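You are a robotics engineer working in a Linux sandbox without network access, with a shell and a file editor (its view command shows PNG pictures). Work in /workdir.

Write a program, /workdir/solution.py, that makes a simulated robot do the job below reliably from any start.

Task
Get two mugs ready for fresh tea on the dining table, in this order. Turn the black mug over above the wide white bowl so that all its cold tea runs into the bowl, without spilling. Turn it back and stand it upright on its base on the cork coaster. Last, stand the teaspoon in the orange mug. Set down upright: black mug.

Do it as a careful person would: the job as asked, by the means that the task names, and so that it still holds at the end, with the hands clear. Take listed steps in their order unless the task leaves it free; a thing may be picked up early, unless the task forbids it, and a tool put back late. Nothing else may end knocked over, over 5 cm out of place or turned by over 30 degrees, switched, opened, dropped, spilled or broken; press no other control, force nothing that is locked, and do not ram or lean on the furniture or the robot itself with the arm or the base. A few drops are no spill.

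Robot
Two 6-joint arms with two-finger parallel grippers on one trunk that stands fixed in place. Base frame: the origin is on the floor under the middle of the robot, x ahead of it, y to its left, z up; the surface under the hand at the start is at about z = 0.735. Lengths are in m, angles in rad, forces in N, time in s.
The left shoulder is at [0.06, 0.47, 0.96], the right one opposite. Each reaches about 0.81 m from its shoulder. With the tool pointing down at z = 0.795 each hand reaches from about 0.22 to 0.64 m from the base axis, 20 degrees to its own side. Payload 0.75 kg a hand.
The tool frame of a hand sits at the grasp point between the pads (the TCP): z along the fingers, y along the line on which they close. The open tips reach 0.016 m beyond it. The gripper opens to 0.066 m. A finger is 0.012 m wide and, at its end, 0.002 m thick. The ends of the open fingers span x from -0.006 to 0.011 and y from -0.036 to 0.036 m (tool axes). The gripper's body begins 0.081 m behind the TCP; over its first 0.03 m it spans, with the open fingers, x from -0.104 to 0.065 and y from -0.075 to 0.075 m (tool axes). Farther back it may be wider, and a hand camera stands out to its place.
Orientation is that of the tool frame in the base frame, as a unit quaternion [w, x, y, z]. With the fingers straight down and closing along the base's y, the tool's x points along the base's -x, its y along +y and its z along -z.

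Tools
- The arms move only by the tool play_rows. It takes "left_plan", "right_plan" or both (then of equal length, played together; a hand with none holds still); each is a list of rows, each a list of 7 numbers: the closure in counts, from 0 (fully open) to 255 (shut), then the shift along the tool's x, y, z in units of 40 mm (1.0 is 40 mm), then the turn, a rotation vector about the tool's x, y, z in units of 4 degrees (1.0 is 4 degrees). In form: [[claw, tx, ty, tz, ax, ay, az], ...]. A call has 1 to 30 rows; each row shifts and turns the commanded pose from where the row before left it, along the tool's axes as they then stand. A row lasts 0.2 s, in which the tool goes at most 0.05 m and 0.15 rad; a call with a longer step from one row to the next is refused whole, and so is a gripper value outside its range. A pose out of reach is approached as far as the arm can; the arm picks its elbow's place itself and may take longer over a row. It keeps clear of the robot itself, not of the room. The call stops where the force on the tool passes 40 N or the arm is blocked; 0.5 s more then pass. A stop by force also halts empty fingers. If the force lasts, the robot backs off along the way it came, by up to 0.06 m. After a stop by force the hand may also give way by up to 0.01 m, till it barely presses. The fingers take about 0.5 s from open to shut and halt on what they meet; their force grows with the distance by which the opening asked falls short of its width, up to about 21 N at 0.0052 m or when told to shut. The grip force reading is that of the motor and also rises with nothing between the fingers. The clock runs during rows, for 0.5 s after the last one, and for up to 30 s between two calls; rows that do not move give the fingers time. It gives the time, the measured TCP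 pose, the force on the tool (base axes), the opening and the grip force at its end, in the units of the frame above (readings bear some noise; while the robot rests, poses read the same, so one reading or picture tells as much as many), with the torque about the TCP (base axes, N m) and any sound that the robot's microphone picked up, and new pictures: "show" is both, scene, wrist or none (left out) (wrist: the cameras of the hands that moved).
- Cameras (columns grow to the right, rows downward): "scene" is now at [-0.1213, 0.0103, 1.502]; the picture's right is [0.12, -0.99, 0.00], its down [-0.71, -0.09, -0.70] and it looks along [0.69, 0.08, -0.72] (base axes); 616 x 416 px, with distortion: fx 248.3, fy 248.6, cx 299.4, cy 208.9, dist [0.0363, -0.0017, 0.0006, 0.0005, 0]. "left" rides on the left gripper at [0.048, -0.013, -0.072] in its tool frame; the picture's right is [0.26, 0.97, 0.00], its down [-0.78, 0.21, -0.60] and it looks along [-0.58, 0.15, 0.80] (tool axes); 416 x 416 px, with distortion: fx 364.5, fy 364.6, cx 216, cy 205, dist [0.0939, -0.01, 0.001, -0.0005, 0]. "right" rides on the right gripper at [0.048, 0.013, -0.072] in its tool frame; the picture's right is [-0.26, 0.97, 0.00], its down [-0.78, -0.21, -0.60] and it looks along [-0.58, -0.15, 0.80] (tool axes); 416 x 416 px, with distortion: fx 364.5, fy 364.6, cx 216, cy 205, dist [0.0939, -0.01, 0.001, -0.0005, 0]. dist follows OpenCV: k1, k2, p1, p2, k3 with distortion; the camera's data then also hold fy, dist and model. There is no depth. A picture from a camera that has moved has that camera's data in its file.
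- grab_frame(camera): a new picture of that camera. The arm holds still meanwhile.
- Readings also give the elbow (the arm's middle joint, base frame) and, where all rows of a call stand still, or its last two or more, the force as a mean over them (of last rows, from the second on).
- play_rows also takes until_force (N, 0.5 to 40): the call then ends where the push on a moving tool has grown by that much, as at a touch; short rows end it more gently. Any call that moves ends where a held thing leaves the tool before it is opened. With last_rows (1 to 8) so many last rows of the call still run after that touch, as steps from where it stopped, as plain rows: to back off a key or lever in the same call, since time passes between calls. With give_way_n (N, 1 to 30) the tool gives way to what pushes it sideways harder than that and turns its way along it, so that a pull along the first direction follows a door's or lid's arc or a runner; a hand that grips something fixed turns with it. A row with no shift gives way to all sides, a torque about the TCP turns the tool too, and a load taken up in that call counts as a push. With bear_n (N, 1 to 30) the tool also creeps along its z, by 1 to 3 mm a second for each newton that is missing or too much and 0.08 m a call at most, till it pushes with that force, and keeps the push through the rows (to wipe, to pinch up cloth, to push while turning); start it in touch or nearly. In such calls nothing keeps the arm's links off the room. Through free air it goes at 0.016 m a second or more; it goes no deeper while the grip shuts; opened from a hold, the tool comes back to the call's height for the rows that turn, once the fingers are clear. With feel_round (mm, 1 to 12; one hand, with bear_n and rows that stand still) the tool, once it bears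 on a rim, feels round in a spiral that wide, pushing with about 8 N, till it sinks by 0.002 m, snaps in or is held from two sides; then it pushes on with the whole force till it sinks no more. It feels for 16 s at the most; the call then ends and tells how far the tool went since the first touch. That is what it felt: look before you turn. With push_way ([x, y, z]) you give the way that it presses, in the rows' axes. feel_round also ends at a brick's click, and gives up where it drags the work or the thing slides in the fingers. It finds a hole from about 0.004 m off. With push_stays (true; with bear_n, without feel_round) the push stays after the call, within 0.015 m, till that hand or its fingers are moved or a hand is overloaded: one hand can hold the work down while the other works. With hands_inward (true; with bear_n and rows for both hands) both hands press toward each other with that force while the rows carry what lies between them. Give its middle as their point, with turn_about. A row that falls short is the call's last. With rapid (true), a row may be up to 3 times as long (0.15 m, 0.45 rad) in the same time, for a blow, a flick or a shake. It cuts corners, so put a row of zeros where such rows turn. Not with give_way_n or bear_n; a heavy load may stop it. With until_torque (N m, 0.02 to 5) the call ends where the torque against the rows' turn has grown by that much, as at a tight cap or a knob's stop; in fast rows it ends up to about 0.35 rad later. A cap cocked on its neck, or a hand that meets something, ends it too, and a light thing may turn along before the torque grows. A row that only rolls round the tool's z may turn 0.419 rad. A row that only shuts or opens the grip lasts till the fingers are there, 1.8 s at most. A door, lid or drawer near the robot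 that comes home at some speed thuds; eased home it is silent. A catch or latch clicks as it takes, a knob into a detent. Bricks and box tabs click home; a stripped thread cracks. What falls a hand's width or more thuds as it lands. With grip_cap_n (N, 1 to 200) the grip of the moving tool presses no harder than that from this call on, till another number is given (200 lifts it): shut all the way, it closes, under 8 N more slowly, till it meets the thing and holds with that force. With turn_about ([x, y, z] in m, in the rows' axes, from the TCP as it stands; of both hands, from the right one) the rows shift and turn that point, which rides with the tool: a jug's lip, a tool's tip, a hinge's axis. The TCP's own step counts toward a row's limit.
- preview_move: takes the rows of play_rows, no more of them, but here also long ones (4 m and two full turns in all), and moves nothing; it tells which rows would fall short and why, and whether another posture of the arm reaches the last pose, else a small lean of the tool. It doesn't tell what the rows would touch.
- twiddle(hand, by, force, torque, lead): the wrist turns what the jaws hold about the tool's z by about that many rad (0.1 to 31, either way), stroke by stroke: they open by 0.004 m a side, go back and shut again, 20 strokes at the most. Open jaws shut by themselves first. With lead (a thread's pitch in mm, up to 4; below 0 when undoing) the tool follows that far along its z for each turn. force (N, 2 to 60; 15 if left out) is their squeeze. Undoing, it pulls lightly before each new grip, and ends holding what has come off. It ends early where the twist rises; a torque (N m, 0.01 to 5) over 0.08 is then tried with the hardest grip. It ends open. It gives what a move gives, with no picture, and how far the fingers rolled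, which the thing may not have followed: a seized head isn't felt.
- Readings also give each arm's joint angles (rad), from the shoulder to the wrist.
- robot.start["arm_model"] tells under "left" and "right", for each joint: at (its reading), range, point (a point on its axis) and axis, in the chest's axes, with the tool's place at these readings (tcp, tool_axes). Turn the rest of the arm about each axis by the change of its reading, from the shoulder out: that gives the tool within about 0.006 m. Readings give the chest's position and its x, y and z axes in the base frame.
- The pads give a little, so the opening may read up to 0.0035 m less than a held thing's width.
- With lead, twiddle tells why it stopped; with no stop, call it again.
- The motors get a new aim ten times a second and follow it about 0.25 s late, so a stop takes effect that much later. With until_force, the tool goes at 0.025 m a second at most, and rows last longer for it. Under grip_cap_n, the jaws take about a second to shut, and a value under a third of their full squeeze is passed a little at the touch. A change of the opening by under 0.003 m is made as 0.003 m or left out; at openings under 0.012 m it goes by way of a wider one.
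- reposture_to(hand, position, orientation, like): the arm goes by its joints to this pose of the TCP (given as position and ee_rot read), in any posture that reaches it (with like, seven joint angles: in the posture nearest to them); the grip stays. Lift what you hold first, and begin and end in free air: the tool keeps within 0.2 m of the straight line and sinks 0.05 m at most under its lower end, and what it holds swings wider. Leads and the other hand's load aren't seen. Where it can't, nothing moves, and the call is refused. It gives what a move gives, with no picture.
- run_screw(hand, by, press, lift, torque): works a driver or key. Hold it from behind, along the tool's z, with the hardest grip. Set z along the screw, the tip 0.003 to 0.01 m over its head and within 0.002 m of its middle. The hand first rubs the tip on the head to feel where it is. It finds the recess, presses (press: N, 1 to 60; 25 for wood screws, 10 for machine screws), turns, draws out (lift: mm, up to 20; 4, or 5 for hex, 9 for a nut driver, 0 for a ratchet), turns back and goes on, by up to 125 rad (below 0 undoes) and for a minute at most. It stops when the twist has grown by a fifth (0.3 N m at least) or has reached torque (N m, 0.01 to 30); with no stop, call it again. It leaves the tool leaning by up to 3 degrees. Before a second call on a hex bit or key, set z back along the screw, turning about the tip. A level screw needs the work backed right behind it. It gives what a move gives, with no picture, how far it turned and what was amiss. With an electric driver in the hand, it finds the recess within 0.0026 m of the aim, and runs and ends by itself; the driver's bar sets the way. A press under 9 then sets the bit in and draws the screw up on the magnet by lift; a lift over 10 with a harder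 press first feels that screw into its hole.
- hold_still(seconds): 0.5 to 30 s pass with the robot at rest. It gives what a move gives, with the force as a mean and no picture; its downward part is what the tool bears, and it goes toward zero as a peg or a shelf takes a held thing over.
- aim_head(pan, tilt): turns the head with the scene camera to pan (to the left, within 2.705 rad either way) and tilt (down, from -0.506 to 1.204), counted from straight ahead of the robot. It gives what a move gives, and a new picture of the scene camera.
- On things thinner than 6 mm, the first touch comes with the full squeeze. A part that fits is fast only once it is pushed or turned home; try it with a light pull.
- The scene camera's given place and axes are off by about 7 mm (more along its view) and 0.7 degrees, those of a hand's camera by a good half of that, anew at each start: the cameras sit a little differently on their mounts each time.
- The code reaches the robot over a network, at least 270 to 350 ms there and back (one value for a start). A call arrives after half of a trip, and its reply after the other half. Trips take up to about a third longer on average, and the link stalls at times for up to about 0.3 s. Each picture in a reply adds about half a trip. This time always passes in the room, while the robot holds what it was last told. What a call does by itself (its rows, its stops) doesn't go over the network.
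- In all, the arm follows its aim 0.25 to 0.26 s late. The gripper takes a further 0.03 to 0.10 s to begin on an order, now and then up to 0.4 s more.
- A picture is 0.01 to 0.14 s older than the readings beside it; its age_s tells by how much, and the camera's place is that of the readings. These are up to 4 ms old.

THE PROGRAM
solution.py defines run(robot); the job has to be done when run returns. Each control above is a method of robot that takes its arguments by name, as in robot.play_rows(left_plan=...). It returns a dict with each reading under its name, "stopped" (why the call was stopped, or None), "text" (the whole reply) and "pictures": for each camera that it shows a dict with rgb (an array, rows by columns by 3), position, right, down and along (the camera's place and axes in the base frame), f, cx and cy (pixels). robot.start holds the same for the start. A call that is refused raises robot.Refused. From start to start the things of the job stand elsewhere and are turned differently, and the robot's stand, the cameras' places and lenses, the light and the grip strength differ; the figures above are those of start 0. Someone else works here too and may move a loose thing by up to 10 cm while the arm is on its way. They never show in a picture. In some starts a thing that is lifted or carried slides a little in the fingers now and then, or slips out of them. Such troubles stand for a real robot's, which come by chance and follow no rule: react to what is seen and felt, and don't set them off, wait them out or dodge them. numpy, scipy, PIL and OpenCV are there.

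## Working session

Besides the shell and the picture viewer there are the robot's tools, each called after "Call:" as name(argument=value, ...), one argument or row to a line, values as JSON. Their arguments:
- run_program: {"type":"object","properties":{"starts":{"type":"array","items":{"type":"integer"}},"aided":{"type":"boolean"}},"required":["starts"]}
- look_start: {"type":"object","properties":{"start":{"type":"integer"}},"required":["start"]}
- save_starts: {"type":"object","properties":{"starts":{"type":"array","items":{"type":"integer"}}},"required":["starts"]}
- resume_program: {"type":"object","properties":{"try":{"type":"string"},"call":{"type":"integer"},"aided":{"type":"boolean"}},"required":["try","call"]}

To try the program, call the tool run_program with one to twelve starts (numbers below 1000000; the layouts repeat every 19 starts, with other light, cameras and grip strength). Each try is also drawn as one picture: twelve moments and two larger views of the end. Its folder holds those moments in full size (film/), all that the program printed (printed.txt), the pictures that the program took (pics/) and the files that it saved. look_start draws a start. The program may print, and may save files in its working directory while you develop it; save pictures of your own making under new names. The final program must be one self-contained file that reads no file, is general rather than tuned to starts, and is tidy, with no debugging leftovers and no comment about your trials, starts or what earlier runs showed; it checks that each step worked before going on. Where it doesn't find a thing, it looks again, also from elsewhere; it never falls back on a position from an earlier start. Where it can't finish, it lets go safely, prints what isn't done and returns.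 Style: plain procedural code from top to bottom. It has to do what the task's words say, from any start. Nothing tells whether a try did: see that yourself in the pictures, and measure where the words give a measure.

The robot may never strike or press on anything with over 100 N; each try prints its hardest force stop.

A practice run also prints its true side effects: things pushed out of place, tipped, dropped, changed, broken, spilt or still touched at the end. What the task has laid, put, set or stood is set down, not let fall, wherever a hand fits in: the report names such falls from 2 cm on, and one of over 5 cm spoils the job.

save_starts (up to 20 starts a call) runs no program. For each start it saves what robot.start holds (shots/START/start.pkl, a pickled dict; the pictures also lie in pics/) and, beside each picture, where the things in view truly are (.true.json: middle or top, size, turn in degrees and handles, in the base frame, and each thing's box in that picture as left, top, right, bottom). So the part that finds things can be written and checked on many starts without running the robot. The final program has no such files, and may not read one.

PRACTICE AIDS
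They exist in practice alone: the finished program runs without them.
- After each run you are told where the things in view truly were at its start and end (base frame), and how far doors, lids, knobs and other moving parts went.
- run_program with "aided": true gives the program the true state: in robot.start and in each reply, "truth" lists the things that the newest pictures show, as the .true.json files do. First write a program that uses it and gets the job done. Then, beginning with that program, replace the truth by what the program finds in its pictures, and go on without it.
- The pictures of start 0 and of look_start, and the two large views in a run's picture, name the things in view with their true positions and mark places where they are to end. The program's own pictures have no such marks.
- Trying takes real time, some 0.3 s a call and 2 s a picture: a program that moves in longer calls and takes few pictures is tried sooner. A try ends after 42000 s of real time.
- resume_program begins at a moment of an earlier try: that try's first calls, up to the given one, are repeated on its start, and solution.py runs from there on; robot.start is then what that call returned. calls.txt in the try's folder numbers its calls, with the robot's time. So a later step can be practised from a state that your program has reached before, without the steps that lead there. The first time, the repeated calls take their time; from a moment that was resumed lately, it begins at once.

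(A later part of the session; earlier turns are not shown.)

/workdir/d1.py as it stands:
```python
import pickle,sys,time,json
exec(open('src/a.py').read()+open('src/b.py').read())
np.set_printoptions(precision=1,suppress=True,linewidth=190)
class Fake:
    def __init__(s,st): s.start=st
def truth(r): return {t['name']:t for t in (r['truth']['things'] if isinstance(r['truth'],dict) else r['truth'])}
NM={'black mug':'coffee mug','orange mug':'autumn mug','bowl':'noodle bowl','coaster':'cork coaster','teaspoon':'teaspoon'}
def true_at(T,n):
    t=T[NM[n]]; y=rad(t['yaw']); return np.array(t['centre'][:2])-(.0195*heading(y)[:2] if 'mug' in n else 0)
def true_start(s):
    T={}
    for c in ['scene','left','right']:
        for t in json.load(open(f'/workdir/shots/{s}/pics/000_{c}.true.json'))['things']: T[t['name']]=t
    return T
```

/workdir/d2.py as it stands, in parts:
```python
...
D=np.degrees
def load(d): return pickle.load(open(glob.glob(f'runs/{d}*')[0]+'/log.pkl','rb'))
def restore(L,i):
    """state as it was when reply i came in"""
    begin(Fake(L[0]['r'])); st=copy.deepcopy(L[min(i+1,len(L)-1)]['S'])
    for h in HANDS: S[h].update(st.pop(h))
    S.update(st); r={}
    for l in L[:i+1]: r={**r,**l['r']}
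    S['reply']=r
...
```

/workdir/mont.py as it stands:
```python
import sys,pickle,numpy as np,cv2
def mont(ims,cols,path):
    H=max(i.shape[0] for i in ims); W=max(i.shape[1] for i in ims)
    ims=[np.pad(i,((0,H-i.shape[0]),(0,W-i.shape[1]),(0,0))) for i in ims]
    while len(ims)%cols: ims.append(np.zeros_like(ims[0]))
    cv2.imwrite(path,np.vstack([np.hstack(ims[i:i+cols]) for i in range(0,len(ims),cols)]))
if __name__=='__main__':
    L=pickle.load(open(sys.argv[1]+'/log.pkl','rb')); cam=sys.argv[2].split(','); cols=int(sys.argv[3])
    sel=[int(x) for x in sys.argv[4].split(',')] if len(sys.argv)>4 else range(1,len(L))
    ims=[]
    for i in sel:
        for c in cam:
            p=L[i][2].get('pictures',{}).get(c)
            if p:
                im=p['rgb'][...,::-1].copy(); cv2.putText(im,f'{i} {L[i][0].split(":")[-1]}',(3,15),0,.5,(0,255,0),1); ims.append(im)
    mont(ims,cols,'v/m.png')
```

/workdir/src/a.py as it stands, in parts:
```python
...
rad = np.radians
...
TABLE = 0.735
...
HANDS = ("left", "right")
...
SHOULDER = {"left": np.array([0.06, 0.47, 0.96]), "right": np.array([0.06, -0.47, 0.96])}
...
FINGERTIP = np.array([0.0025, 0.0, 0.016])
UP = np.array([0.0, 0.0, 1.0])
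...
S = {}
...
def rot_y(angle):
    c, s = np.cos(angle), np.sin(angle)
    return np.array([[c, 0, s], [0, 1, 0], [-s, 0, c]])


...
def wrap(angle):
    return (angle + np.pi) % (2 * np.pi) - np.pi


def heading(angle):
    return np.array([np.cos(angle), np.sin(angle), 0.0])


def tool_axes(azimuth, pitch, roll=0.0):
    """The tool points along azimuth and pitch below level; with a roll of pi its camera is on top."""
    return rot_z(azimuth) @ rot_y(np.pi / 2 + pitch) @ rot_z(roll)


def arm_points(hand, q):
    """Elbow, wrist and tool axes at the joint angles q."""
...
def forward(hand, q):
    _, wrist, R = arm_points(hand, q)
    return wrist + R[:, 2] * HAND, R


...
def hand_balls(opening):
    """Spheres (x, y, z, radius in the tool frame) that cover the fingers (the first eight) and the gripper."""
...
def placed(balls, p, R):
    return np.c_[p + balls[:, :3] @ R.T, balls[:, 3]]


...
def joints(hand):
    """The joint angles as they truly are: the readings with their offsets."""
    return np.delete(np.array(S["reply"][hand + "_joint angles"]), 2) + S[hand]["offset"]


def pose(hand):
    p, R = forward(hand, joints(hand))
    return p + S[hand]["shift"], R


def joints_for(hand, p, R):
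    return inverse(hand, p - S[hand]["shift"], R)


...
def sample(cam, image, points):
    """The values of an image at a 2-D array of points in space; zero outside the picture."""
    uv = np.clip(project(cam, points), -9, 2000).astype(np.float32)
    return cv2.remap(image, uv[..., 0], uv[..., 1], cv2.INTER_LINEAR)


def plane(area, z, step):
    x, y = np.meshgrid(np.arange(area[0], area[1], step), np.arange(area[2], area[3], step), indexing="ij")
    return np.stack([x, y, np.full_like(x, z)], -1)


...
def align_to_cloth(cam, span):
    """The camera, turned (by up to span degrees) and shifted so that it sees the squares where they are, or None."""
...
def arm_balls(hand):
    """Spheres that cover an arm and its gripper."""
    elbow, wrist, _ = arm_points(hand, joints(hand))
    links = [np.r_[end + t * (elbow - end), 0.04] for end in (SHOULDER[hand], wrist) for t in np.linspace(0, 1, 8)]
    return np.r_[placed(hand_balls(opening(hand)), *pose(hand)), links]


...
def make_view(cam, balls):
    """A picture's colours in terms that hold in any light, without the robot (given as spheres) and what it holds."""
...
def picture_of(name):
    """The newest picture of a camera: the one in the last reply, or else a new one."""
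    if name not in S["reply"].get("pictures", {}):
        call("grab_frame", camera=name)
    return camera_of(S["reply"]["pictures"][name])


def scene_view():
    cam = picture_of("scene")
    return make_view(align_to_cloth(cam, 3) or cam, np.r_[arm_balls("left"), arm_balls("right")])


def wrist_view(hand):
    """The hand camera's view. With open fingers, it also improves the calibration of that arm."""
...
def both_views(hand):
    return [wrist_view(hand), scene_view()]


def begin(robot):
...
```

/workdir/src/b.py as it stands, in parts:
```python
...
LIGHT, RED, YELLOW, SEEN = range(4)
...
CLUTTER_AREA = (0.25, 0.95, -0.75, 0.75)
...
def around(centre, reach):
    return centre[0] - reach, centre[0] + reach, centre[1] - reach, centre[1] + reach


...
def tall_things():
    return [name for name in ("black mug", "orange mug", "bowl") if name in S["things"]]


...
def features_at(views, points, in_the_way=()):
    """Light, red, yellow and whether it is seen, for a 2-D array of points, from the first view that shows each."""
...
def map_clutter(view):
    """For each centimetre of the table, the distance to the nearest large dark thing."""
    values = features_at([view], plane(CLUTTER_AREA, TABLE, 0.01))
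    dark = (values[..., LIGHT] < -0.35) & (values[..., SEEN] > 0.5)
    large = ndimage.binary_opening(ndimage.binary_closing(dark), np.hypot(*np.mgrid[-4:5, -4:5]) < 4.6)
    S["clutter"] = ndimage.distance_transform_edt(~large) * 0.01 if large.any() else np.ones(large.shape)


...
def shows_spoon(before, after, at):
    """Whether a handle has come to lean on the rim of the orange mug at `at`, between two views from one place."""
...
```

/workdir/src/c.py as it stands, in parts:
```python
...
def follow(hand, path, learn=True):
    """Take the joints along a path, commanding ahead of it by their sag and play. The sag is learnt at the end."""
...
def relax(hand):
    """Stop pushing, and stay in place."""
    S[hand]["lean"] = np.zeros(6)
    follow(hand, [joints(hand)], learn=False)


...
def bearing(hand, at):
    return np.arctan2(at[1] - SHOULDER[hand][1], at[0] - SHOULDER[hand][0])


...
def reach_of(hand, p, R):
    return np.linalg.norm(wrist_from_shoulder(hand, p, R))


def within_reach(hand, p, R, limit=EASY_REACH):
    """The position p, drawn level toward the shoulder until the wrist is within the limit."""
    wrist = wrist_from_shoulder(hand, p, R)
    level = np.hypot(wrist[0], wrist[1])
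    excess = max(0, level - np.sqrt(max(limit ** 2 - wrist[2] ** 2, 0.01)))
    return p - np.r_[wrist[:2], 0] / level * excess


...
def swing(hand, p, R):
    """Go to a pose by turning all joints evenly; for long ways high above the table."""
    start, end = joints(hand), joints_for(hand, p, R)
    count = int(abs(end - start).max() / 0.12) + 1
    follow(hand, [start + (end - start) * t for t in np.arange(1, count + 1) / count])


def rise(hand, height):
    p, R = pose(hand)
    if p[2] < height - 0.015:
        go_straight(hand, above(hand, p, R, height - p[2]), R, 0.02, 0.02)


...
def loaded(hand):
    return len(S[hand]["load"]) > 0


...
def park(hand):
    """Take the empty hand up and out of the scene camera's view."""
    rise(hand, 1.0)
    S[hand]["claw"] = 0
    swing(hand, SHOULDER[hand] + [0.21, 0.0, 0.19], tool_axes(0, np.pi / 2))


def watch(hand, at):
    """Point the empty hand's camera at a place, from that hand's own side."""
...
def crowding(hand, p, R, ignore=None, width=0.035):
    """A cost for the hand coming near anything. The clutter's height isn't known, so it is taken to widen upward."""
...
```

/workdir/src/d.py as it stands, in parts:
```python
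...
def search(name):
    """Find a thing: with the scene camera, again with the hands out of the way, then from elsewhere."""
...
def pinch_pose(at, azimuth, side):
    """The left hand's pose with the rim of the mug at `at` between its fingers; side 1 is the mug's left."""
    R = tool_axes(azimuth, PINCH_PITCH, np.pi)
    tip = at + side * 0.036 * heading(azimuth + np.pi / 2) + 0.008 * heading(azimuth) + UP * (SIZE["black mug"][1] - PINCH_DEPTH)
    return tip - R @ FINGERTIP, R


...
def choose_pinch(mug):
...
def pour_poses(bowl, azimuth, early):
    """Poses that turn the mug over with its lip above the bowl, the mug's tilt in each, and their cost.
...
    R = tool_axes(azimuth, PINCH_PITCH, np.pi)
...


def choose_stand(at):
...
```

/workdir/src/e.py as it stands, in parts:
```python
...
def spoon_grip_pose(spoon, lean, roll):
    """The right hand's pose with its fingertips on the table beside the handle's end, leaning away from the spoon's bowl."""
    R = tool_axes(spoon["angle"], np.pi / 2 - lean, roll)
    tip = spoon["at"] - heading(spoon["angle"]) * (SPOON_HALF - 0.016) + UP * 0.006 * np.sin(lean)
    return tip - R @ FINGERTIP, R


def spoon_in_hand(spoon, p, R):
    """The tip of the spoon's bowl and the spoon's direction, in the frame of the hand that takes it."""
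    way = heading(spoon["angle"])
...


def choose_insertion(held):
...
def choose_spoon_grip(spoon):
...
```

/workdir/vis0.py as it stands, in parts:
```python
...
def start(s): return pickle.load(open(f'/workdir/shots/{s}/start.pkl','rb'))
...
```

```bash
            handle = abs(wrap(mug["angle"] - azimuth - side * np.pi / 2))
            cost = strain("left", p, R, EASY_REACH - 0.01) + crowding("left", p, R, "black mug") + (2.5 if side < 0 else 0)
            cost += (max(0, rad(70) - handle) / rad(10)) ** 2 + (max(0, handle - rad(115)) / rad(35)) ** 2
            cost += (abs(wrap(azimuth - bearing("left", mug["at"]))) / rad(100)) ** 2
            options.append((cost, azimuth, side))
    return min(options)[1:]


def note_hold(base, up, handle):
    """Remember how the mug sits in the left hand, from the place of its base and the ways of its axis and handle."""
    p, R = pose("left")
    base, up, handle = R.T @ (base - p), R.T @ up, R.T @ handle
    S["hold"].update(base=base, up=up, handle=handle)
    S["left"]["load"] = np.array([np.r_[base + up * 0.026, 0.047], np.r_[base + up * 0.066, 0.047],
                                  np.r_[base + up * 0.05 + handle * 0.052, 0.03]])


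def measure_hold(views):
    """See how the mug has swung and slid in the fingers."""
    hold, (p, R) = S["hold"], pose("left")
    turn, base = match_held_mug(views, p + R @ FINGERTIP / 2, p + R @ hold["base"], R @ hold["up"])
    note_hold(base, turn @ R @ hold["up"], turn @ R @ hold["handle"])


def pick_up_mug():
    search("black mug")
    for _ in range(5):
        mug = S["things"]["black mug"]
        azimuth, side = choose_pinch(mug)
        p, R = pinch_pose(mug["at"], azimuth, side)
        rise("left", 0.95)
        swing("left", above("left", p, R, 0.15), R)
        if still_there("black mug", both_views("left"), 0.012, rad(12)):
            mug = S["things"]["black mug"]
            p, R = pinch_pose(mug["at"], azimuth, side)
            go_straight("left", p + UP * 0.05, R, within=0.004)
            if still_there("black mug", both_views("left"), 0.008):
                break
    else:
        raise RuntimeError("the black mug does not stay in one place")
    at = S["things"]["black mug"]["at"]
    p, R = pinch_pose(at, azimuth, side)
    S["left"]["claw"] = 130
    go_straight("left", p + UP * 0.04, R, within=0.003)
    go_straight("left", p, R, 0.008, 0.005)
    set_claw("left", 255)
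    check_grip("left")
    S["hold"] = dict(side=side, taken_from=at)
    note_hold(at, UP, heading(mug["angle"]))
    del S["things"]["black mug"]
    S["left"]["sag"][1] -= rad(1)
    p, R = pose("left")
    go_straight("left", p + UP * 0.04, R, 0.01, 0.008)
    check_grip("left")


def carry(p, R):
    """Bring the upright mug to a pose, its base well above the bowl's rim on the way."""
    height = TABLE + 0.2
    limit = max(EASY_REACH, reach_of("left", p, R))
    rise("left", height)
    check_grip("left")
    poses = between(pose("left"), (np.r_[p[:2], max(p[2], height)], R), 0.025)
    follow("left", joint_path("left", [(within_reach("left", p2, R2, limit), R2) for p2, R2 in poses]))
    check_grip("left")
    go_straight("left", p, R, 0.02, 0.006)
    check_grip("left")


# ---------------------------------------------------------------- emptying the black mug

def pour_poses(bowl, azimuth, early):
    """Poses that turn the mug over with its lip above the bowl, the mug's tilt in each, and their cost.

    The hand rolls by half a turn while it swings from pointing down to pointing up. The more of
    that swing comes early, the farther the arm reaches.
    """
    hold, (radius, height) = S["hold"], SIZE["black mug"]
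    balls = np.r_[hand_balls(0.006), S["left"]["load"]]
    heights = np.arange(0.82, 1.12, 0.004)
    axes, places, tilts, cost = [], [], [], early
    for t in np.linspace(0, 1, 49):
        pitch = np.interp(t, [0, 0.3, 0.65, 1], [PINCH_PITCH, PINCH_PITCH * (0.8 - 0.4 * early), 0, rad(-48)])
        R = tool_axes(azimuth, pitch, np.pi + hold["side"] * np.pi * t)
        up = R @ hold["up"]
        tilt = np.arccos(np.clip(up[2], -1, 1))
        lip = R @ hold["base"] + up * height + up * (radius * up[2] + 0.008) / max(np.sin(tilt), 0.6)
        wanted = np.r_[bowl[:2] - lip[:2], 0.92]
        p = within_reach("left", wanted, R)
        trial = placed(balls, np.r_[p[:2], 0], R) + heights[:, None, None] * np.r_[UP, 0]
        gaps = np.minimum(clearance(trial), trial[..., 2] - trial[..., 3] - TABLE - 0.015).min(1)
        p = within_reach("left", np.r_[wanted[:2], heights[np.argmax(gaps > 0.026)]], R)
        while joints_for("left", p, R)[1] > HIGHEST[1] - rad(8):
            p = within_reach("left", p + UP * 0.004, R)
        if rad(50) < tilt < rad(125):
            cost += (np.linalg.norm((p - wanted)[:2]) / 0.03) ** 2 + 0.5 * max(0, p[2] + lip[2] - radius - 0.86)
        axes.append(R)
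        places.append(p)
        tilts.append(tilt)
    places = np.array(places)
    places[:, 2] = ndimage.gaussian_filter1d(ndimage.maximum_filter1d(places[:, 2], 3), 1.5, mode="nearest")
    poses = list(zip(places, axes))
    return poses, np.array(tilts), cost + max(strain("left", p, R) for p, R in poses)


def choose_pour(bowl):
    options = [pour_poses(bowl, bearing("left", bowl) - S["hold"]["side"] * rad(off), early) for off in (20, 30, 40, 50) for early in (0, 1)]
    return min(options, key=lambda option: option[2])[:2]


def turn_back():
    """Turn the left hand upright again, a little above the poses by which it was turned over."""
    if S.get("turned_by"):
        R = pose("left")[1]
        reached = np.argmin([np.linalg.norm(to_vector(R.T @ R2)) for _, R2 in S["turned_by"]])
        back = [(within_reach("left", p + UP * 0.02, R2), R2) for p, R2 in S["turned_by"][reached::-1]]
        for i in range(0, len(back), 17):
            follow("left", joint_path("left", back[i:i + 17]))
        S["turned_by"] = None


def empty_mug():
    if not loaded("left"):
        pick_up_mug()
    watch("right", search("bowl")["at"])
    for _ in range(4):
        poses, tilts = choose_pour(S["things"]["bowl"]["at"])
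        carry(*poses[0])
        if still_there("bowl", both_views("right"), 0.012):
            break
    else:
        raise RuntimeError("the bowl does not stay in one place")
    S["turned_by"] = poses
    marks = [0] + [int(np.argmax(tilts > rad(angle))) for angle in (22, 45, 80, 112, 140)] + [len(poses) - 1]
    for start, end in zip(marks, marks[1:]):
        stretch = poses[start + 1:end + 1]
        if rad(60) < tilts[end] < rad(125):
            stretch = [step for pair in zip(poses[start:], stretch) for step in between(*pair, 0.005)] + stretch[-1:] * 3
        follow("left", joint_path("left", stretch))
        check_grip("left")
        if tilts[end] < rad(60) and not still_there("bowl", both_views("right"), 0.025):
            raise RuntimeError("the bowl has been moved")
    call("hold_still", seconds=1.5)
    turn_back()
    check_grip("left")
    if not shows_tea(both_views("right"), S["things"]["bowl"]["at"]):
        raise RuntimeError("no tea shows in the bowl")


# ---------------------------------------------------------------- standing the black mug on the coaster

def stand_pose(at, azimuth, share):
    """The left hand's pose that stands the mug at `at`, making up for that share of its tilt in the fingers."""
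    R = tool_axes(azimuth, PINCH_PITCH, np.pi)
    R = to_matrix(share * np.cross(R @ S["hold"]["up"], UP)) @ R
    tilt = np.arccos(min((R @ S["hold"]["up"])[2], 1))
    return at + UP * 0.036 * np.sin(tilt) - R @ S["hold"]["base"], R


def choose_stand(at):
    options = []
    for i, azimuth in enumerate(pinch_azimuths(at, S["hold"]["side"])[:18]):
        for share in (1, 0.75, 0.5, 0.25, 0):
            p, R = stand_pose(at, azimuth, share)
            gap = clearance(placed(S["left"]["load"], p, R)).min()
            tilt = np.arccos(min((R @ S["hold"]["up"])[2], 1))
            cost = strain("left", p, R, 0.555) + crowding("left", p, R) + (max(0, 0.02 - gap) / 0.008) ** 2
            options.append((cost + (tilt / rad(7)) ** 2 + 0.02 * i, azimuth, share))
    return min(options)[1:]


def set_mug_down(at, azimuth, share):
    p, R = stand_pose(at, azimuth, share)
    go_straight("left", p + UP * 0.018, R, 0.015, 0.003)
    check_grip("left")
    lower_to_touch("left", p, R, 0.025)
    S["things"]["black mug"] = dict(at=at)
    release("left", UP * 0.06)


def put_mug_on_coaster():
    watch("right", S["things"]["coaster"]["at"])
    for _ in range(4):
        top = S["things"]["coaster"]["at"] + UP * SIZE["coaster"][1]
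        p, R = stand_pose(top, *choose_stand(top))
        carry(above("left", p, R, 0.11), R)
        views = both_views("right")
        measure_hold(views)
        if still_there("coaster", views, 0.012):
            azimuth, share = choose_stand(top)
            p, R = stand_pose(top, azimuth, share)
            go_straight("left", above("left", p, R, 0.11), R)
            go_straight("left", p + UP * 0.045, R, 0.015, 0.005)
            check_grip("left")
            views = both_views("right")
            measure_hold(views)
            if still_there("coaster", views, 0.012):
                return set_mug_down(S["things"]["coaster"]["at"] + UP * SIZE["coaster"][1], azimuth, share)
    raise RuntimeError("the coaster does not stay in one place")


def stand_mug():
    if S["tries"]:
        search("coaster")
    for tolerance in (0.011, 0.015, 0.022):
        if not loaded("left"):
            pick_up_mug()
        put_mug_on_coaster()
        park("left")
        views = both_views("right")
        still_there("black mug", views, tolerance)
        find("coaster", views)
        if np.linalg.norm((S["things"]["black mug"]["at"] - S["things"]["coaster"]["at"])[:2]) < tolerance:
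            return
    raise RuntimeError("the black mug is not on the middle of the coaster")


E
cat > src/e.py <<'E'
# ---------------------------------------------------------------- standing the teaspoon in the orange mug

def spoon_grip_pose(spoon, lean, roll):
    """The right hand's pose with its fingertips on the table beside the handle's end, leaning away from the spoon's bowl."""
    R = tool_axes(spoon["angle"], np.pi / 2 - lean, roll)
    tip = spoon["at"] - heading(spoon["angle"]) * (SPOON_HALF - 0.016) + UP * 0.006 * np.sin(lean)
    return tip - R @ FINGERTIP, R


def spoon_in_hand(spoon, p, R):
    """The tip of the spoon's bowl and the spoon's direction, in the frame of the hand that takes it."""
    way = heading(spoon["angle"])
    return dict(tip=R.T @ (spoon["at"] + way * SPOON_HALF + UP * 0.007 - p), way=R.T @ way, taken_at=(p, R))


def choose_insertion(held):
    """A cost, and the right hand's pose that holds the spoon a little aslant in the orange mug, down at its floor."""
    at = S["things"]["orange mug"]["at"]
    lean = np.arcsin(held["way"][2])
    options = []
    for azimuth in bearing("right", at) + rad(np.arange(-90, 31, 10)):
        for slant in rad([12, 20]):
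            R = tool_axes(azimuth, lean + slant, 0 if held["way"][0] > 0 else np.pi)
            p = at + UP * 0.01 - heading(azimuth) * 0.05 * np.tan(slant) - R @ held["tip"]
            cost = sum(strain("right", p + UP * z, R) + crowding("right", p + UP * z, R, "orange mug", 0.02) for z in (0, 0.12))
            options.append((cost + ((lean + slant - rad(40)) / rad(20)) ** 2, p, R))
    return min(options, key=lambda option: option[0])


def choose_spoon_grip(spoon):
    options = []
    for lean in rad([5, 15, 25]):
        for roll in (0, np.pi):
            p, R = spoon_grip_pose(spoon, lean, roll)
            cost = sum(strain("right", p + UP * z, R) + crowding("right", p + UP * z, R) for z in (0, 0.08))
            options.append((cost + choose_insertion(spoon_in_hand(spoon, p, R))[0], lean, roll))
    return min(options)[1:]


def pick_up_spoon():
    park("right")
    search("teaspoon")
    for _ in range(5):
        spoon = S["things"]["teaspoon"]
        lean, roll = choose_spoon_grip(spoon)
        p, R = spoon_grip_pose(spoon, lean, roll)
        rise("right", 1.0)
        swing("right", above("right", p, R, 0.28), R)
        wrist_view("right")
        go_straight("right", p + UP * 0.14, R)
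        if still_there("teaspoon", both_views("right"), 0.012, rad(15)):
            p, R = spoon_grip_pose(S["things"]["teaspoon"], lean, roll)
            go_straight("right", p + UP * 0.04, R, within=0.004)
            if still_there("teaspoon", both_views("right"), 0.008, rad(10)):
                break
    else:
        raise RuntimeError("the teaspoon does not stay in one place")
    spoon = S["things"]["teaspoon"]
    p, R = spoon_grip_pose(spoon, lean, roll)
    S["right"]["claw"] = 110
    go_straight("right", p + UP * 0.008, R, 0.01, 0.003)
    lower_to_touch("right", p, R, 0.02)
    set_claw("right", 255)
    check_grip("right")
    held = S["spoon"] = spoon_in_hand(spoon, *pose("right"))
    S["right"]["load"] = np.array([np.r_[held["tip"] - held["way"] * back, 0.015] for back in np.linspace(0.015, 0.115, 5)])
    go_straight("right", p + UP * 0.05, R, 0.01)
    check_grip("right")


def stand_spoon():
    watch("left", search("orange mug")["at"])
    before = wrist_view("left")
    if not loaded("right"):
        pick_up_spoon()
    for _ in range(4):
        rise("right", 1.03)
        check_grip("right")
        _, p, R = choose_insertion(S["spoon"])
        swing("right", within_reach("right", p + UP * 0.19 - R[:, 2] * [0.08, 0.08, 0], R), R)
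        go_straight("right", p + UP * 0.125, R, within=0.004)
        check_grip("right")
        if still_there("orange mug", both_views("left"), 0.006):
            break
    else:
        raise RuntimeError("the orange mug does not stay in one place")
    go_straight("right", p + UP * 0.05, R, 0.012, 0.004)
    go_straight("right", p, R, 0.008, 0.004)
    check_grip("right")
    release("right", -R[:, 2] * 0.07 + UP * 0.01)
    park("right")
    views = both_views("left")
    if not shows_spoon(before, views[0], S["things"]["orange mug"]["at"]):
        raise RuntimeError("the teaspoon does not show in the orange mug")


# ---------------------------------------------------------------- the job

def recover():
    """After a trouble: keep what is still firmly held, open the other fingers, and take the hands up."""
    call("hold_still", seconds=1.5)
    for hand in HANDS:
        relax(hand)
        if not (loaded(hand) and grips(hand)):
            S[hand]["load"] = NOTHING
            set_claw(hand, min(S[hand]["claw"], 110))
    turn_back()
    for hand in HANDS:
        if loaded(hand):
            rise(hand, TABLE + 0.2)
        else:
            park(hand)


def put_everything_down():
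    """Put what is still held back where it was taken from, and take the hands away."""
    recover()
    if loaded("left"):
        at = S["hold"]["taken_from"]
        azimuth, share = choose_stand(at)
        p, R = stand_pose(at, azimuth, share)
        carry(above("left", p, R, 0.11), R)
        set_mug_down(at, azimuth, share)
        park("left")
    if loaded("right"):
        p, R = S["spoon"]["taken_at"]
        rise("right", 1.03)
        swing("right", above("right", p, R, 0.28), R)
        go_straight("right", p + UP * 0.02, R, 0.02, 0.004)
        lower_to_touch("right", p, R, 0.02)
        release("right", UP * 0.06)
        park("right")


def attempt(step):
    """Do a step, and after a trouble begin it again. Tell whether it got done."""
    for S["tries"] in range(5):
        try:
            if S["tries"]:
                recover()
            step()
            return True
        except (RuntimeError, S["robot"].Refused) as trouble:
            print("Trouble:", trouble)
    return False


def run(robot):
    begin(robot)
    steps = [(survey, "find the things"), (empty_mug, "empty the black mug into the bowl"),
             (stand_mug, "stand the black mug on the coaster"), (stand_spoon, "stand the teaspoon in the orange mug")]
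    while steps and attempt(steps[0][0]):
        steps.pop(0)
    if not attempt(put_everything_down):
        print("The hands could not be taken away.")
    print("Not done: " + "; ".join(words for _, words in steps) if steps else "The job is done.")
E
sed -i 's/for k in (.things., .hold., .origin.) if k in S/for k in ("things", "hold", "origin", "spoon", "clutter") if k in S/' src/dev.py; grep -n "for k in" src/dev.py
. ./mk.sh; mkdev; python -c "import solution"; rm -rf __pycache__
```

```text
13:            st = {k: copy.deepcopy(S[k]) for k in ("things", "hold", "origin", "spoon", "clutter") if k in S}
```

```bash
cd /workdir; cat > ed.py <<'E'
def sub(f,old,new):
    s=open(f'src/{f}.py').read(); assert s.count(old)==1,(f,s.count(old),old); open(f'src/{f}.py','w').write(s.replace(old,new))
E
python - <<'E'
from ed import sub
sub('c','''            return relax(hand)
''','''            relax(hand)
            return
''')
sub('c','''    """Take the empty hand up and out of the scene camera's view."""
    rise(hand, 1.0)
    S[hand]["claw"] = 0
    swing(hand, SHOULDER[hand] + [0.21, 0.0, 0.19], tool_axes(0, np.pi / 2))
''','''    """Take a hand up and out of the scene camera's view. The mug stays upright, and an empty hand opens."""
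    rise(hand, 1.0)
    if hand == "left" and loaded(hand):
        follow(hand, list(np.linspace(joints(hand), np.r_[0, joints(hand)[1:]], 20)[1:]))
    else:
        S[hand]["claw"] = 255 if loaded(hand) else 0
        swing(hand, SHOULDER[hand] + [0.21, 0.0, 0.19], tool_axes(0, np.pi / 2))
''')
sub('c','out = max(np.linalg.norm((at - SHOULDER[hand])[:2]) - 0.38, 0.2)','out = np.clip(np.linalg.norm((at - SHOULDER[hand])[:2]) - 0.38, 0.2, 0.42)')
sub('d','''    for hand in HANDS:
        if loaded(hand):
            rise(hand, TABLE + 0.2)
            aside = joints(hand) * [0, 1, 1, 1, 1, 1]
            follow(hand, list(np.linspace(joints(hand), aside, 20)[1:]))
        else:
            park(hand)
''','''    for hand in HANDS:
        park(hand)
''')
sub('d','''def still_there(''','''def place_of(name):
    return (S["things"].get(name) or search(name))["at"]


def still_there(''')
sub('d','''    if not now:
''','''    if not now:
        del S["things"][name]
''')
sub('d','watch("right", search("bowl")["at"])','watch("right", place_of("bowl"))')
sub('d','watch("right", S["things"]["coaster"]["at"])','watch("right", place_of("coaster"))')
sub('d','''    if S["tries"]:
        search("coaster")
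''','')
sub('e','''    park("right")
    search("teaspoon")''','''    search("teaspoon")''')
sub('e','''    watch("left", search("orange mug")["at"])
''','''    park("right")
    watch("left", search("orange mug")["at"])
''')
sub('e','''    for S["tries"] in range(5):
        try:
            if S["tries"]:''','''    for tries in range(5):
        try:
            if tries:''')
sub('e','''    views = both_views("left")
    if not shows_spoon(before, views[0], S["things"]["orange mug"]["at"]):''','''    if not shows_spoon(before, wrist_view("left"), S["things"]["orange mug"]["at"]):''')
E
cat > t16.py <<'E'
exec(open('d2.py').read())
import os
def armb(hand,p,R,w=.066):
    q=joints_for(hand,p,R); e,wr,_=arm_points(hand,q)
    return np.r_[placed(hand_balls(w),p,R),[np.r_[x+t*(e-x),.04] for x in (SHOULDER[hand],wr) for t in np.linspace(0,1,8)]]
def gap(A,B): return (np.linalg.norm(A[:,None,:3]-B[None,:,:3],axis=-1)-A[:,None,3]-B[None,:,3]).min()
def wpose(hand,at):
    az=bearing(hand,at); out=np.clip(np.linalg.norm((at-SHOULDER[hand])[:2])-.38,.2,.42); return SHOULDER[hand]+out*heading(az)+UP*.055,tool_axes(az,rad(72))
L=load('012_start3'); i=[i for i,l in enumerate(L) if l['name']=='aim_head'][0]; restore(L,i); map_clutter(scene_view()); CL=S['clutter']
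for s in range(19):
    begin(Fake(pickle.load(open(f'shots/{s}/start.pkl','rb')))); T=true_start(s); S['clutter']=CL
    for n in NM: S['things'][n]=dict(at=np.r_[true_at(T,n),TABLE],angle=rad(T[NM[n]]['yaw']+(90 if n=='teaspoon' else 0)))
    mug=S['things']['black mug']; az,side=choose_pinch(mug); p,R=pinch_pose(mug['at'],az,side); base=mug['at']
    o=f"{s} s{side} D {D(wrap(az-bearing('left',base))):.0f} h {D(abs(wrap(mug['angle']-az-side*np.pi/2))):.0f} r {reach_of('left',p,R):.3f} cr {crowding('left',p,R,'black mug'):.1f}"
    _pose=pose; pose=lambda h:(p,R); S['hold']=dict(side=side); note_hold(base,UP,heading(mug['angle'])); pose=_pose; del S['things']['black mug']
    b=S['things']['bowl']['at']
    opts=[(pour_poses(b,bearing('left',b)-side*rad(off),e),off,e) for off in (20,30,40,50) for e in (0,1)]
    (P,tl,c),off,e=min(opts,key=lambda o:o[0][2]); Q=np.array([joints_for('left',*x) for x in P])
    def lip(p,R):
        up=R@S['hold']['up']; d=-UP+up*up[2]; return p+R@S['hold']['base']+up*.092+.039*d/np.linalg.norm(d)
    LL=np.array([lip(*x) for x,t in zip(P,tl) if rad(55)<t<rad(120)]); W=armb('right',*wpose('right',b))
    o+=f" | pour {off},{e} c {c:.1f} lipz {LL[:,2].min():.3f}-{LL[:,2].max():.3f} off {np.linalg.norm(LL[:,:2]-b[:2],axis=1).max():.3f} r {max(reach_of('left',*x) for x in P):.3f} g {min(gap(W,armb('left',*x)) for x in P):.2f}"
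    h0=copy.deepcopy(S['hold']); Rr=rot_y(rad(TILT:=14)); piv=FINGERTIP/2
    for sg in (1,-1):
        Rr=rot_y(sg*rad(14)); S['hold'].update(base=piv+Rr@(h0['base']-piv),up=Rr@h0['up'])
        c=S['things']['coaster']['at']; az,sh=choose_stand(c+UP*.006); p,R=stand_pose(c+UP*.006,az,sh); o+=f" | st r {reach_of('left',p,R):.3f} sh {sh} p {D(-np.arcsin(R[2,2])):.0f}"
    S['things']['black mug']=dict(at=c)
    sp=S['things']['teaspoon']; lean,roll=choose_spoon_grip(sp); p,R=spoon_grip_pose(sp,lean,roll); c,p2,R2=choose_insertion(spoon_in_hand(sp,p,R))
    W=armb('left',*wpose('left',S['things']['orange mug']['at']))
    pre=(within_reach("right", p2 + UP * 0.19 - R2[:, 2] * [0.08, 0.08, 0], R2), R2); q0,q1=joints_for('right',p+UP*.28,R),joints_for('right',*pre)
    g=[min(gap(W,armb('right',p+UP*z,R)) for z in (0,.14,.28)),min(gap(W,armb('right',*forward('right',q))) for q in np.linspace(q0,q1,12)),min(gap(W,armb('right',p2+UP*z-R2[:,2]*k,R2)) for z,k in ((0,0),(.125,0),(0,.07),(.14,.07)))]
    o+=f" | sp {D(lean):.0f},{D(roll):.0f} r {reach_of('right',p,R):.2f} ins {c:.1f} az {D(np.arctan2(R2[1,2],R2[0,2])):.0f} p {D(-np.arcsin(R2[2,2])):.0f} g {np.array(g)*100}"
    print(o)
E
python t16.py
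cat > t37.py <<'E'
exec(open('d2.py').read())
for r in ['012_start3','012_start8','012_start9','012_start11']:
    L=load(r)
    idx=[i for i,l in enumerate(L) if l['r'].get('pictures',{}).get('left') and l['where'].startswith('stand_spoon')]
    V=[]
    for i in (idx[0],idx[1],idx[-1]):
        restore(L,i); S['left']['sightings']=[0,0]; cam=picture_of('left'); p,R=pose('left'); cam=dict(cam,position=p+R@S['left']['mount'],axes=R@S['left']['camera']['axes']); cam=align_to_cloth(cam,3)
        V.append(make_view(cam,np.r_[placed(hand_balls(.066)[:8],p,R),arm_balls('right')]))
    at=S['things']['orange mug']['at']; out=[]
    line = np.linspace([0.026, 0.085], [0.044, 0.125], 9)
    points = at + np.array([heading(angle) for angle in rad(np.arange(0, 360, 4))])[:, None] * line[:, :1] + UP * line[:, 1:]
    for b in V[1:]:
        old,new=features_at([V[0]],points),features_at([b],points)
        out.append((np.minimum(abs(new - old)[..., :SEEN].sum(-1), 0.6) * old[..., SEEN] * new[..., SEEN]).mean(1))
    bw=S['things']['bowl']['at']; tea=[]
    for i in ([i for i,l in enumerate(L) if l['name']=='aim_head'][0],len(L)-1):
        restore(L,i); v=features_at([scene_view()], plane(around(bw, 0.025), TABLE + 0.02, 0.002)); tea.append(np.percentile(v[...,YELLOW],[10,50,75,90])*100)
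    print(r,'hover %.2f after %.2f median %.2f'%(out[0].max(),out[1].max(),np.median(out[1])),'tea',tea)
E
python t37.py
```

```text
0 s1 D -75 h 146 r 0.534 cr 0.4 | pour 30,0 c 0.3 lipz 0.868-0.910 off 0.008 r 0.542 g 0.28 | st r 0.457 sh 1 p 79 | st r 0.398 sh 1 p 51 | sp 5,0 r 0.31 ins 7.8 az 2 p 17 g [29.1 18.6 19.5]
1 s1 D -40 h 68 r 0.444 cr 0.5 | pour 30,0 c 0.3 lipz 0.853-0.915 off 0.008 r 0.542 g 0.28 | st r 0.557 sh 0.75 p 75 | st r 0.494 sh 1 p 51 | sp 5,180 r 0.33 ins 6.8 az -37 p 17 g [28.9  5.   6.3]
2 s-1 D 15 h 73 r 0.509 cr 0.7 | pour 20,0 c 48.7 lipz 0.846-0.891 off 0.083 r 0.542 g 0.22 | st r 0.558 sh 1 p 79 | st r 0.555 sh 1 p 51 | sp 5,0 r 0.34 ins 27.6 az 29 p 17 g [36.5 28.1 36.4]
3 s1 D -55 h 120 r 0.377 cr 12.0 | pour 20,0 c 3.1 lipz 0.862-0.895 off 0.010 r 0.541 g 0.27 | st r 0.544 sh 1 p 79 | st r 0.474 sh 1 p 51 | sp 5,0 r 0.28 ins 15.1 az -1 p 17 g [30.3 19.3 20.3]
4 s1 D -15 h 75 r 0.438 cr 0.0 | pour 20,1 c 10.4 lipz 0.845-0.891 off 0.020 r 0.541 g 0.26 | st r 0.510 sh 1 p 79 | st r 0.441 sh 1 p 51 | sp 5,0 r 0.51 ins 19.2 az -12 p 17 g [ 9.2  9.2 17.4]
5 s-1 D 70 h 130 r 0.527 cr 1.7 | pour 20,1 c 11.5 lipz 0.845-0.895 off 0.023 r 0.541 g 0.21 | st r 0.506 sh 1 p 79 | st r 0.531 sh 1 p 51 | sp 5,0 r 0.47 ins 31.9 az -28 p 17 g [27.  15.6 16.8]
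6 s1 D -100 h 97 r 0.533 cr 2.9 | pour 20,1 c 8.5 lipz 0.845-0.892 off 0.014 r 0.541 g 0.25 | st r 0.506 sh 1 p 79 | st r 0.437 sh 1 p 51 | sp 25,0 r 0.27 ins 23.9 az -6 p 37 g [45.3 23.  23.4]
7 s1 D -160 h 129 r 0.539 cr 5.0 | pour 30,0 c 0.4 lipz 0.865-0.893 off 0.008 r 0.541 g 0.28 | st r 0.553 sh 0.5 p 72 | st r 0.505 sh 1 p 51 | sp 5,0 r 0.28 ins 16.9 az -42 p 17 g [29.6  6.7  7.2]
8 s1 D -95 h 123 r 0.515 cr 3.8 | pour 20,1 c 7.7 lipz 0.845-0.896 off 0.011 r 0.541 g 0.27 | st r 0.552 sh 1 p 79 | st r 0.474 sh 1 p 51 | sp 5,180 r 0.31 ins 21.7 az -23 p 17 g [25.1 13.1 14.1]
9 s1 D -110 h 165 r 0.530 cr 4.1 | pour 30,0 c 0.5 lipz 0.866-0.903 off 0.008 r 0.541 g 0.28 | st r 0.559 sh 1 p 79 | st r 0.480 sh 1 p 51 | sp 5,0 r 0.40 ins 27.6 az -27 p 17 g [32.1 14.8 15.9]
10 s1 D -95 h 97 r 0.473 cr 10.1 | pour 20,1 c 15.4 lipz 0.854-0.891 off 0.031 r 0.541 g 0.26 | st r 0.518 sh 1 p 79 | st r 0.448 sh 1 p 51 | sp 15,0 r 0.35 ins 18.7 az -32 p 27 g [22.1 10.2 10.7]
11 s1 D -50 h 77 r 0.397 cr 2.3 | pour 30,0 c 0.1 lipz 0.846-0.891 off 0.008 r 0.541 g 0.29 | st r 0.571 sh 0.25 p 68 | st r 0.531 sh 1 p 51 | sp 5,0 r 0.36 ins 22.4 az -46 p 17 g [28.6  8.3  9.7]
12 s1 D -85 h 70 r 0.470 cr 7.9 | pour 20,1 c 13.6 lipz 0.844-0.891 off 0.028 r 0.541 g 0.26 | st r 0.433 sh 1 p 79 | st r 0.375 sh 1 p 51 | sp 5,0 r 0.47 ins 24.2 az -36 p 17 g [12.8 10.8 12.2]
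13 s1 D -20 h 56 r 0.319 cr 12.0 | pour 20,0 c 2.5 lipz 0.846-0.891 off 0.008 r 0.541 g 0.27 | st r 0.553 sh 0.75 p 75 | st r 0.490 sh 1 p 51 | sp 5,180 r 0.38 ins 19.5 az -43 p 17 g [30.8  6.7  8.2]
14 s1 D -85 h 117 r 0.507 cr 0.4 | pour 20,0 c 2.3 lipz 0.861-0.891 off 0.008 r 0.541 g 0.27 | st r 0.550 sh 0.75 p 75 | st r 0.487 sh 1 p 51 | sp 5,0 r 0.47 ins 27.6 az -38 p 17 g [21.2 12.3 13.7]
15 s1 D -110 h 69 r 0.483 cr 11.0 | pour 20,0 c 2.5 lipz 0.846-0.891 off 0.008 r 0.541 g 0.27 | st r 0.428 sh 1 p 79 | st r 0.370 sh 1 p 51 | sp 5,180 r 0.36 ins 27.3 az -36 p 17 g [26.  11.6 12.4]
16 s-1 D 90 h 91 r 0.466 cr 7.7 | pour 20,1 c 18.6 lipz 0.846-0.891 off 0.036 r 0.541 g 0.23 | st r 0.562 sh 1 p 79 | st r 0.556 sh 1 p 51 | sp 25,0 r 0.54 ins 10.0 az -50 p 37 g [7.3 7.4 7.3]
17 s1 D -55 h 151 r 0.372 cr 2.3 | pour 30,0 c 0.2 lipz 0.868-0.900 off 0.008 r 0.541 g 0.27 | st r 0.563 sh 0.75 p 75 | st r 0.500 sh 1 p 51 | sp 5,0 r 0.44 ins 36.5 az -29 p 17 g [19.1 16.6 17.8]
18 s1 D -125 h 70 r 0.458 cr 12.0 | pour 30,0 c 0.1 lipz 0.846-0.891 off 0.008 r 0.541 g 0.29 | st r 0.512 sh 1 p 79 | st r 0.443 sh 1 p 51 | sp 25,0 r 0.41 ins 15.9 az -21 p 37 g [16.  11.2 14.5]
012_start3 hover 0.22 after 0.60 median 0.14 tea [array([2.4, 3. , 3.4, 3.7]), array([16. , 16.7, 17.1, 17.5])]
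012_start8 hover 0.13 after 0.52 median 0.11 tea [array([3.1, 3.6, 4. , 4.4]), array([15.6, 16.6, 17.1, 17.6])]
012_start9 hover 0.14 after 0.45 median 0.08 tea [array([2.9, 3.4, 3.7, 4. ]), array([16.2, 16.6, 16.9, 17.1])]
012_start11 hover 0.16 after 0.48 median 0.10 tea [array([3.1, 3.7, 4. , 4.3]), array([15.9, 16.7, 17. , 17.3])]
```

```bash
cd /workdir; cat > t38.py <<'E'
exec(open('d2.py').read())
ims=[]
for r in ['012_start2','012_start3','012_start4','012_start5','012_start8','012_start9']:
    L=load(r); i=[i for i,l in enumerate(L) if l['name']=='aim_head'][0]; restore(L,i); v=scene_view(); map_clutter(v)
    P=plane(CLUTTER_AREA,TABLE,.0025); im=sample(v,v['rgb'],P)[...,::-1].copy()
    m=cv2.resize((S['clutter']==0).astype(np.uint8),im.shape[1::-1],interpolation=0); c,_=cv2.findContours(m,cv2.RETR_LIST,cv2.CHAIN_APPROX_NONE); cv2.drawContours(im,c,-1,(0,255,0),1)
    ims.append(im[::-1,::-1].copy())
mont(ims,2,'v/m.png')
E
python t38.py
```

```text
(no output)
```

View /workdir/v/m.png

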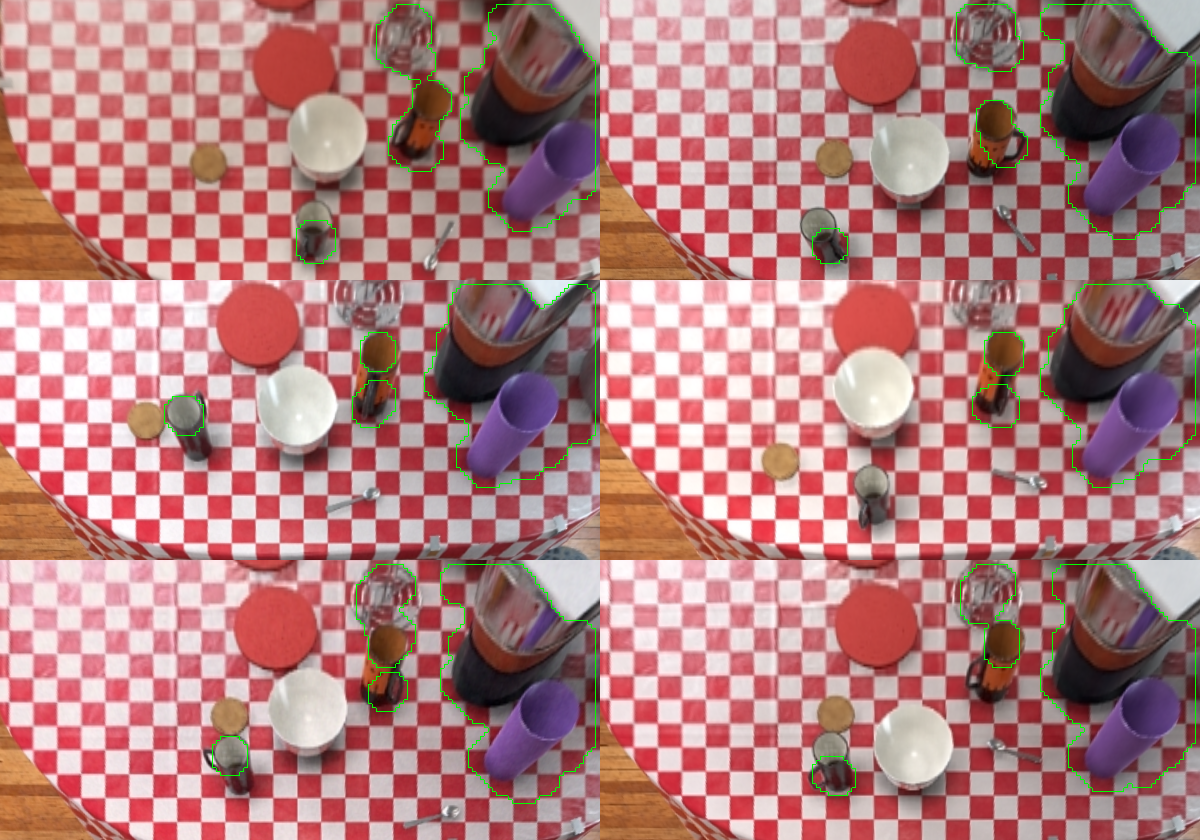

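```bash
cd /workdir; python - <<'E'
from ed import sub
sub('b','''    """For each centimetre of the table, the distance to the nearest large dark thing."""
    values = features_at([view], plane(CLUTTER_AREA, TABLE, 0.01))''','''    """For each centimetre of the table, the distance to the nearest large dark thing that isn't part of the job."""
    values = features_at([view], plane(CLUTTER_AREA, TABLE, 0.01), tall_things())''')
sub('b','change.mean(1).max() > 0.2','change.mean(1).max() > 0.3')
sub('d','''    map_clutter(scene_view())
    for name in ("bowl", "black mug", "orange mug", "coaster", "teaspoon"):
        search(name)
''','''    for name in ("bowl", "black mug", "orange mug", "coaster", "teaspoon"):
        search(name)
    map_clutter(scene_view())
''')
E
sed -i 's/restore(L,i); v=scene_view(); map_clutter(v)/restore(L,i); v=scene_view(); [find(n,[v]) for n in ("bowl","black mug","orange mug")]; map_clutter(v)/' t38.py; python t38.py
sed -i 's/restore(L,i); map_clutter(scene_view()); CL/restore(L,i); v=scene_view(); [find(n,[v]) for n in ("bowl","black mug","orange mug")]; map_clutter(v); CL/' t16.py; python t16.py
```

```text
0 s1 D -15 h 154 r 0.444 cr 0.0 | pour 30,0 c 0.3 lipz 0.854-0.910 off 0.008 r 0.542 g 0.28 | st r 0.457 sh 1 p 79 | st r 0.398 sh 1 p 51 | sp 5,0 r 0.31 ins 0.6 az -18 p 25 g [29.1 14.1 14.4]
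1 s1 D -15 h 93 r 0.410 cr 0.0 | pour 30,0 c 0.3 lipz 0.853-0.915 off 0.008 r 0.542 g 0.28 | st r 0.557 sh 0.75 p 75 | st r 0.494 sh 1 p 51 | sp 5,180 r 0.33 ins 0.6 az -37 p 25 g [28.9  6.   6.7]
2 s1 D -15 h 137 r 0.509 cr 0.0 | pour 20,0 c 48.9 lipz 0.847-0.891 off 0.083 r 0.542 g 0.27 | st r 0.514 sh 1 p 79 | st r 0.445 sh 1 p 51 | sp 5,0 r 0.34 ins 4.4 az -11 p 25 g [36.5 25.9 26.2]
3 s1 D -55 h 120 r 0.377 cr 0.0 | pour 20,0 c 3.1 lipz 0.862-0.895 off 0.010 r 0.541 g 0.27 | st r 0.544 sh 1 p 79 | st r 0.474 sh 1 p 51 | sp 5,0 r 0.28 ins 0.6 az -21 p 25 g [30.3 13.8 14.2]
4 s1 D -15 h 75 r 0.438 cr 0.0 | pour 20,1 c 10.4 lipz 0.845-0.891 off 0.020 r 0.541 g 0.26 | st r 0.510 sh 1 p 79 | st r 0.441 sh 1 p 51 | sp 15,0 r 0.54 ins 0.2 az -2 p 35 g [ 8.   8.  21.8]
5 s1 D -15 h 135 r 0.445 cr 0.0 | pour 20,1 c 11.7 lipz 0.846-0.899 off 0.024 r 0.541 g 0.26 | st r 0.439 sh 1 p 79 | st r 0.380 sh 1 p 51 | sp 15,0 r 0.50 ins 1.0 az -18 p 27 g [25.8 20.1 20.5]
6 s1 D -75 h 72 r 0.498 cr 0.0 | pour 20,1 c 8.5 lipz 0.845-0.892 off 0.014 r 0.541 g 0.25 | st r 0.506 sh 1 p 79 | st r 0.437 sh 1 p 51 | sp 25,0 r 0.27 ins 0.0 az -46 p 37 g [45.3 12.4 13. ]
7 s1 D -20 h 91 r 0.384 cr 0.0 | pour 30,0 c 0.4 lipz 0.846-0.891 off 0.008 r 0.541 g 0.28 | st r 0.553 sh 0.5 p 72 | st r 0.505 sh 1 p 51 | sp 5,0 r 0.28 ins 0.6 az -32 p 25 g [29.6 10.  10.7]
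8 s1 D -45 h 73 r 0.438 cr 0.0 | pour 20,1 c 7.7 lipz 0.845-0.895 off 0.010 r 0.541 g 0.27 | st r 0.552 sh 1 p 79 | st r 0.474 sh 1 p 51 | sp 15,0 r 0.33 ins 0.1 az -13 p 35 g [27.9 16.6 19.1]
9 s1 D -20 h 105 r 0.400 cr 0.0 | pour 30,0 c 0.3 lipz 0.846-0.891 off 0.008 r 0.541 g 0.28 | st r 0.559 sh 1 p 79 | st r 0.480 sh 1 p 51 | sp 5,0 r 0.40 ins 0.7 az -27 p 25 g [32.1 16.  16.8]
10 s1 D -70 h 122 r 0.437 cr 0.0 | pour 20,1 c 15.5 lipz 0.864-0.891 off 0.031 r 0.541 g 0.26 | st r 0.518 sh 1 p 79 | st r 0.448 sh 1 p 51 | sp 15,0 r 0.35 ins 0.1 az -32 p 35 g [22.1 12.2 12.7]
11 s1 D -25 h 102 r 0.359 cr 0.0 | pour 40,0 c 0.1 lipz 0.854-0.891 off 0.008 r 0.541 g 0.29 | st r 0.571 sh 0.25 p 68 | st r 0.531 sh 1 p 51 | sp 5,0 r 0.36 ins 0.6 az -16 p 25 g [28.6 19.5 19.8]
12 s1 D -35 h 120 r 0.392 cr 0.0 | pour 20,1 c 13.6 lipz 0.861-0.891 off 0.028 r 0.541 g 0.26 | st r 0.433 sh 1 p 79 | st r 0.375 sh 1 p 51 | sp 25,0 r 0.53 ins 0.1 az -26 p 37 g [13.6 13.6 17.3]
13 s1 D -145 h 69 r 0.471 cr 0.0 | pour 20,0 c 2.5 lipz 0.846-0.891 off 0.008 r 0.541 g 0.27 | st r 0.553 sh 0.75 p 75 | st r 0.490 sh 1 p 51 | sp 5,0 r 0.38 ins 0.6 az -33 p 25 g [30.5 11.  11.7]
14 s1 D -80 h 122 r 0.500 cr 0.0 | pour 20,0 c 2.3 lipz 0.864-0.891 off 0.008 r 0.541 g 0.27 | st r 0.550 sh 0.75 p 75 | st r 0.487 sh 1 p 51 | sp 5,0 r 0.47 ins 1.3 az -28 p 25 g [21.2 16.7 17.5]
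15 s1 D -55 h 124 r 0.406 cr 0.0 | pour 20,0 c 2.6 lipz 0.864-0.891 off 0.008 r 0.541 g 0.27 | st r 0.428 sh 1 p 79 | st r 0.370 sh 1 p 51 | sp 5,0 r 0.36 ins 0.6 az -26 p 25 g [26.1 15.6 16.3]
16 s1 D -70 h 71 r 0.437 cr 0.0 | pour 20,1 c 18.6 lipz 0.844-0.891 off 0.036 r 0.541 g 0.26 | st r 0.547 sh 0.75 p 75 | st r 0.484 sh 1 p 51 | sp 25,0 r 0.54 ins 0.0 az -50 p 37 g [7.3 7.4 7.3]
17 s1 D -80 h 126 r 0.411 cr 0.0 | pour 30,0 c 0.2 lipz 0.865-0.893 off 0.008 r 0.541 g 0.27 | st r 0.563 sh 0.75 p 75 | st r 0.500 sh 1 p 51 | sp 5,0 r 0.44 ins 2.1 az -29 p 25 g [19.1 18.1 18.9]
18 s1 D -125 h 70 r 0.458 cr 0.0 | pour 30,0 c 0.1 lipz 0.846-0.891 off 0.008 r 0.541 g 0.29 | st r 0.512 sh 1 p 79 | st r 0.443 sh 1 p 51 | sp 25,0 r 0.41 ins 0.0 az -21 p 37 g [16.  11.2 14.5]
```

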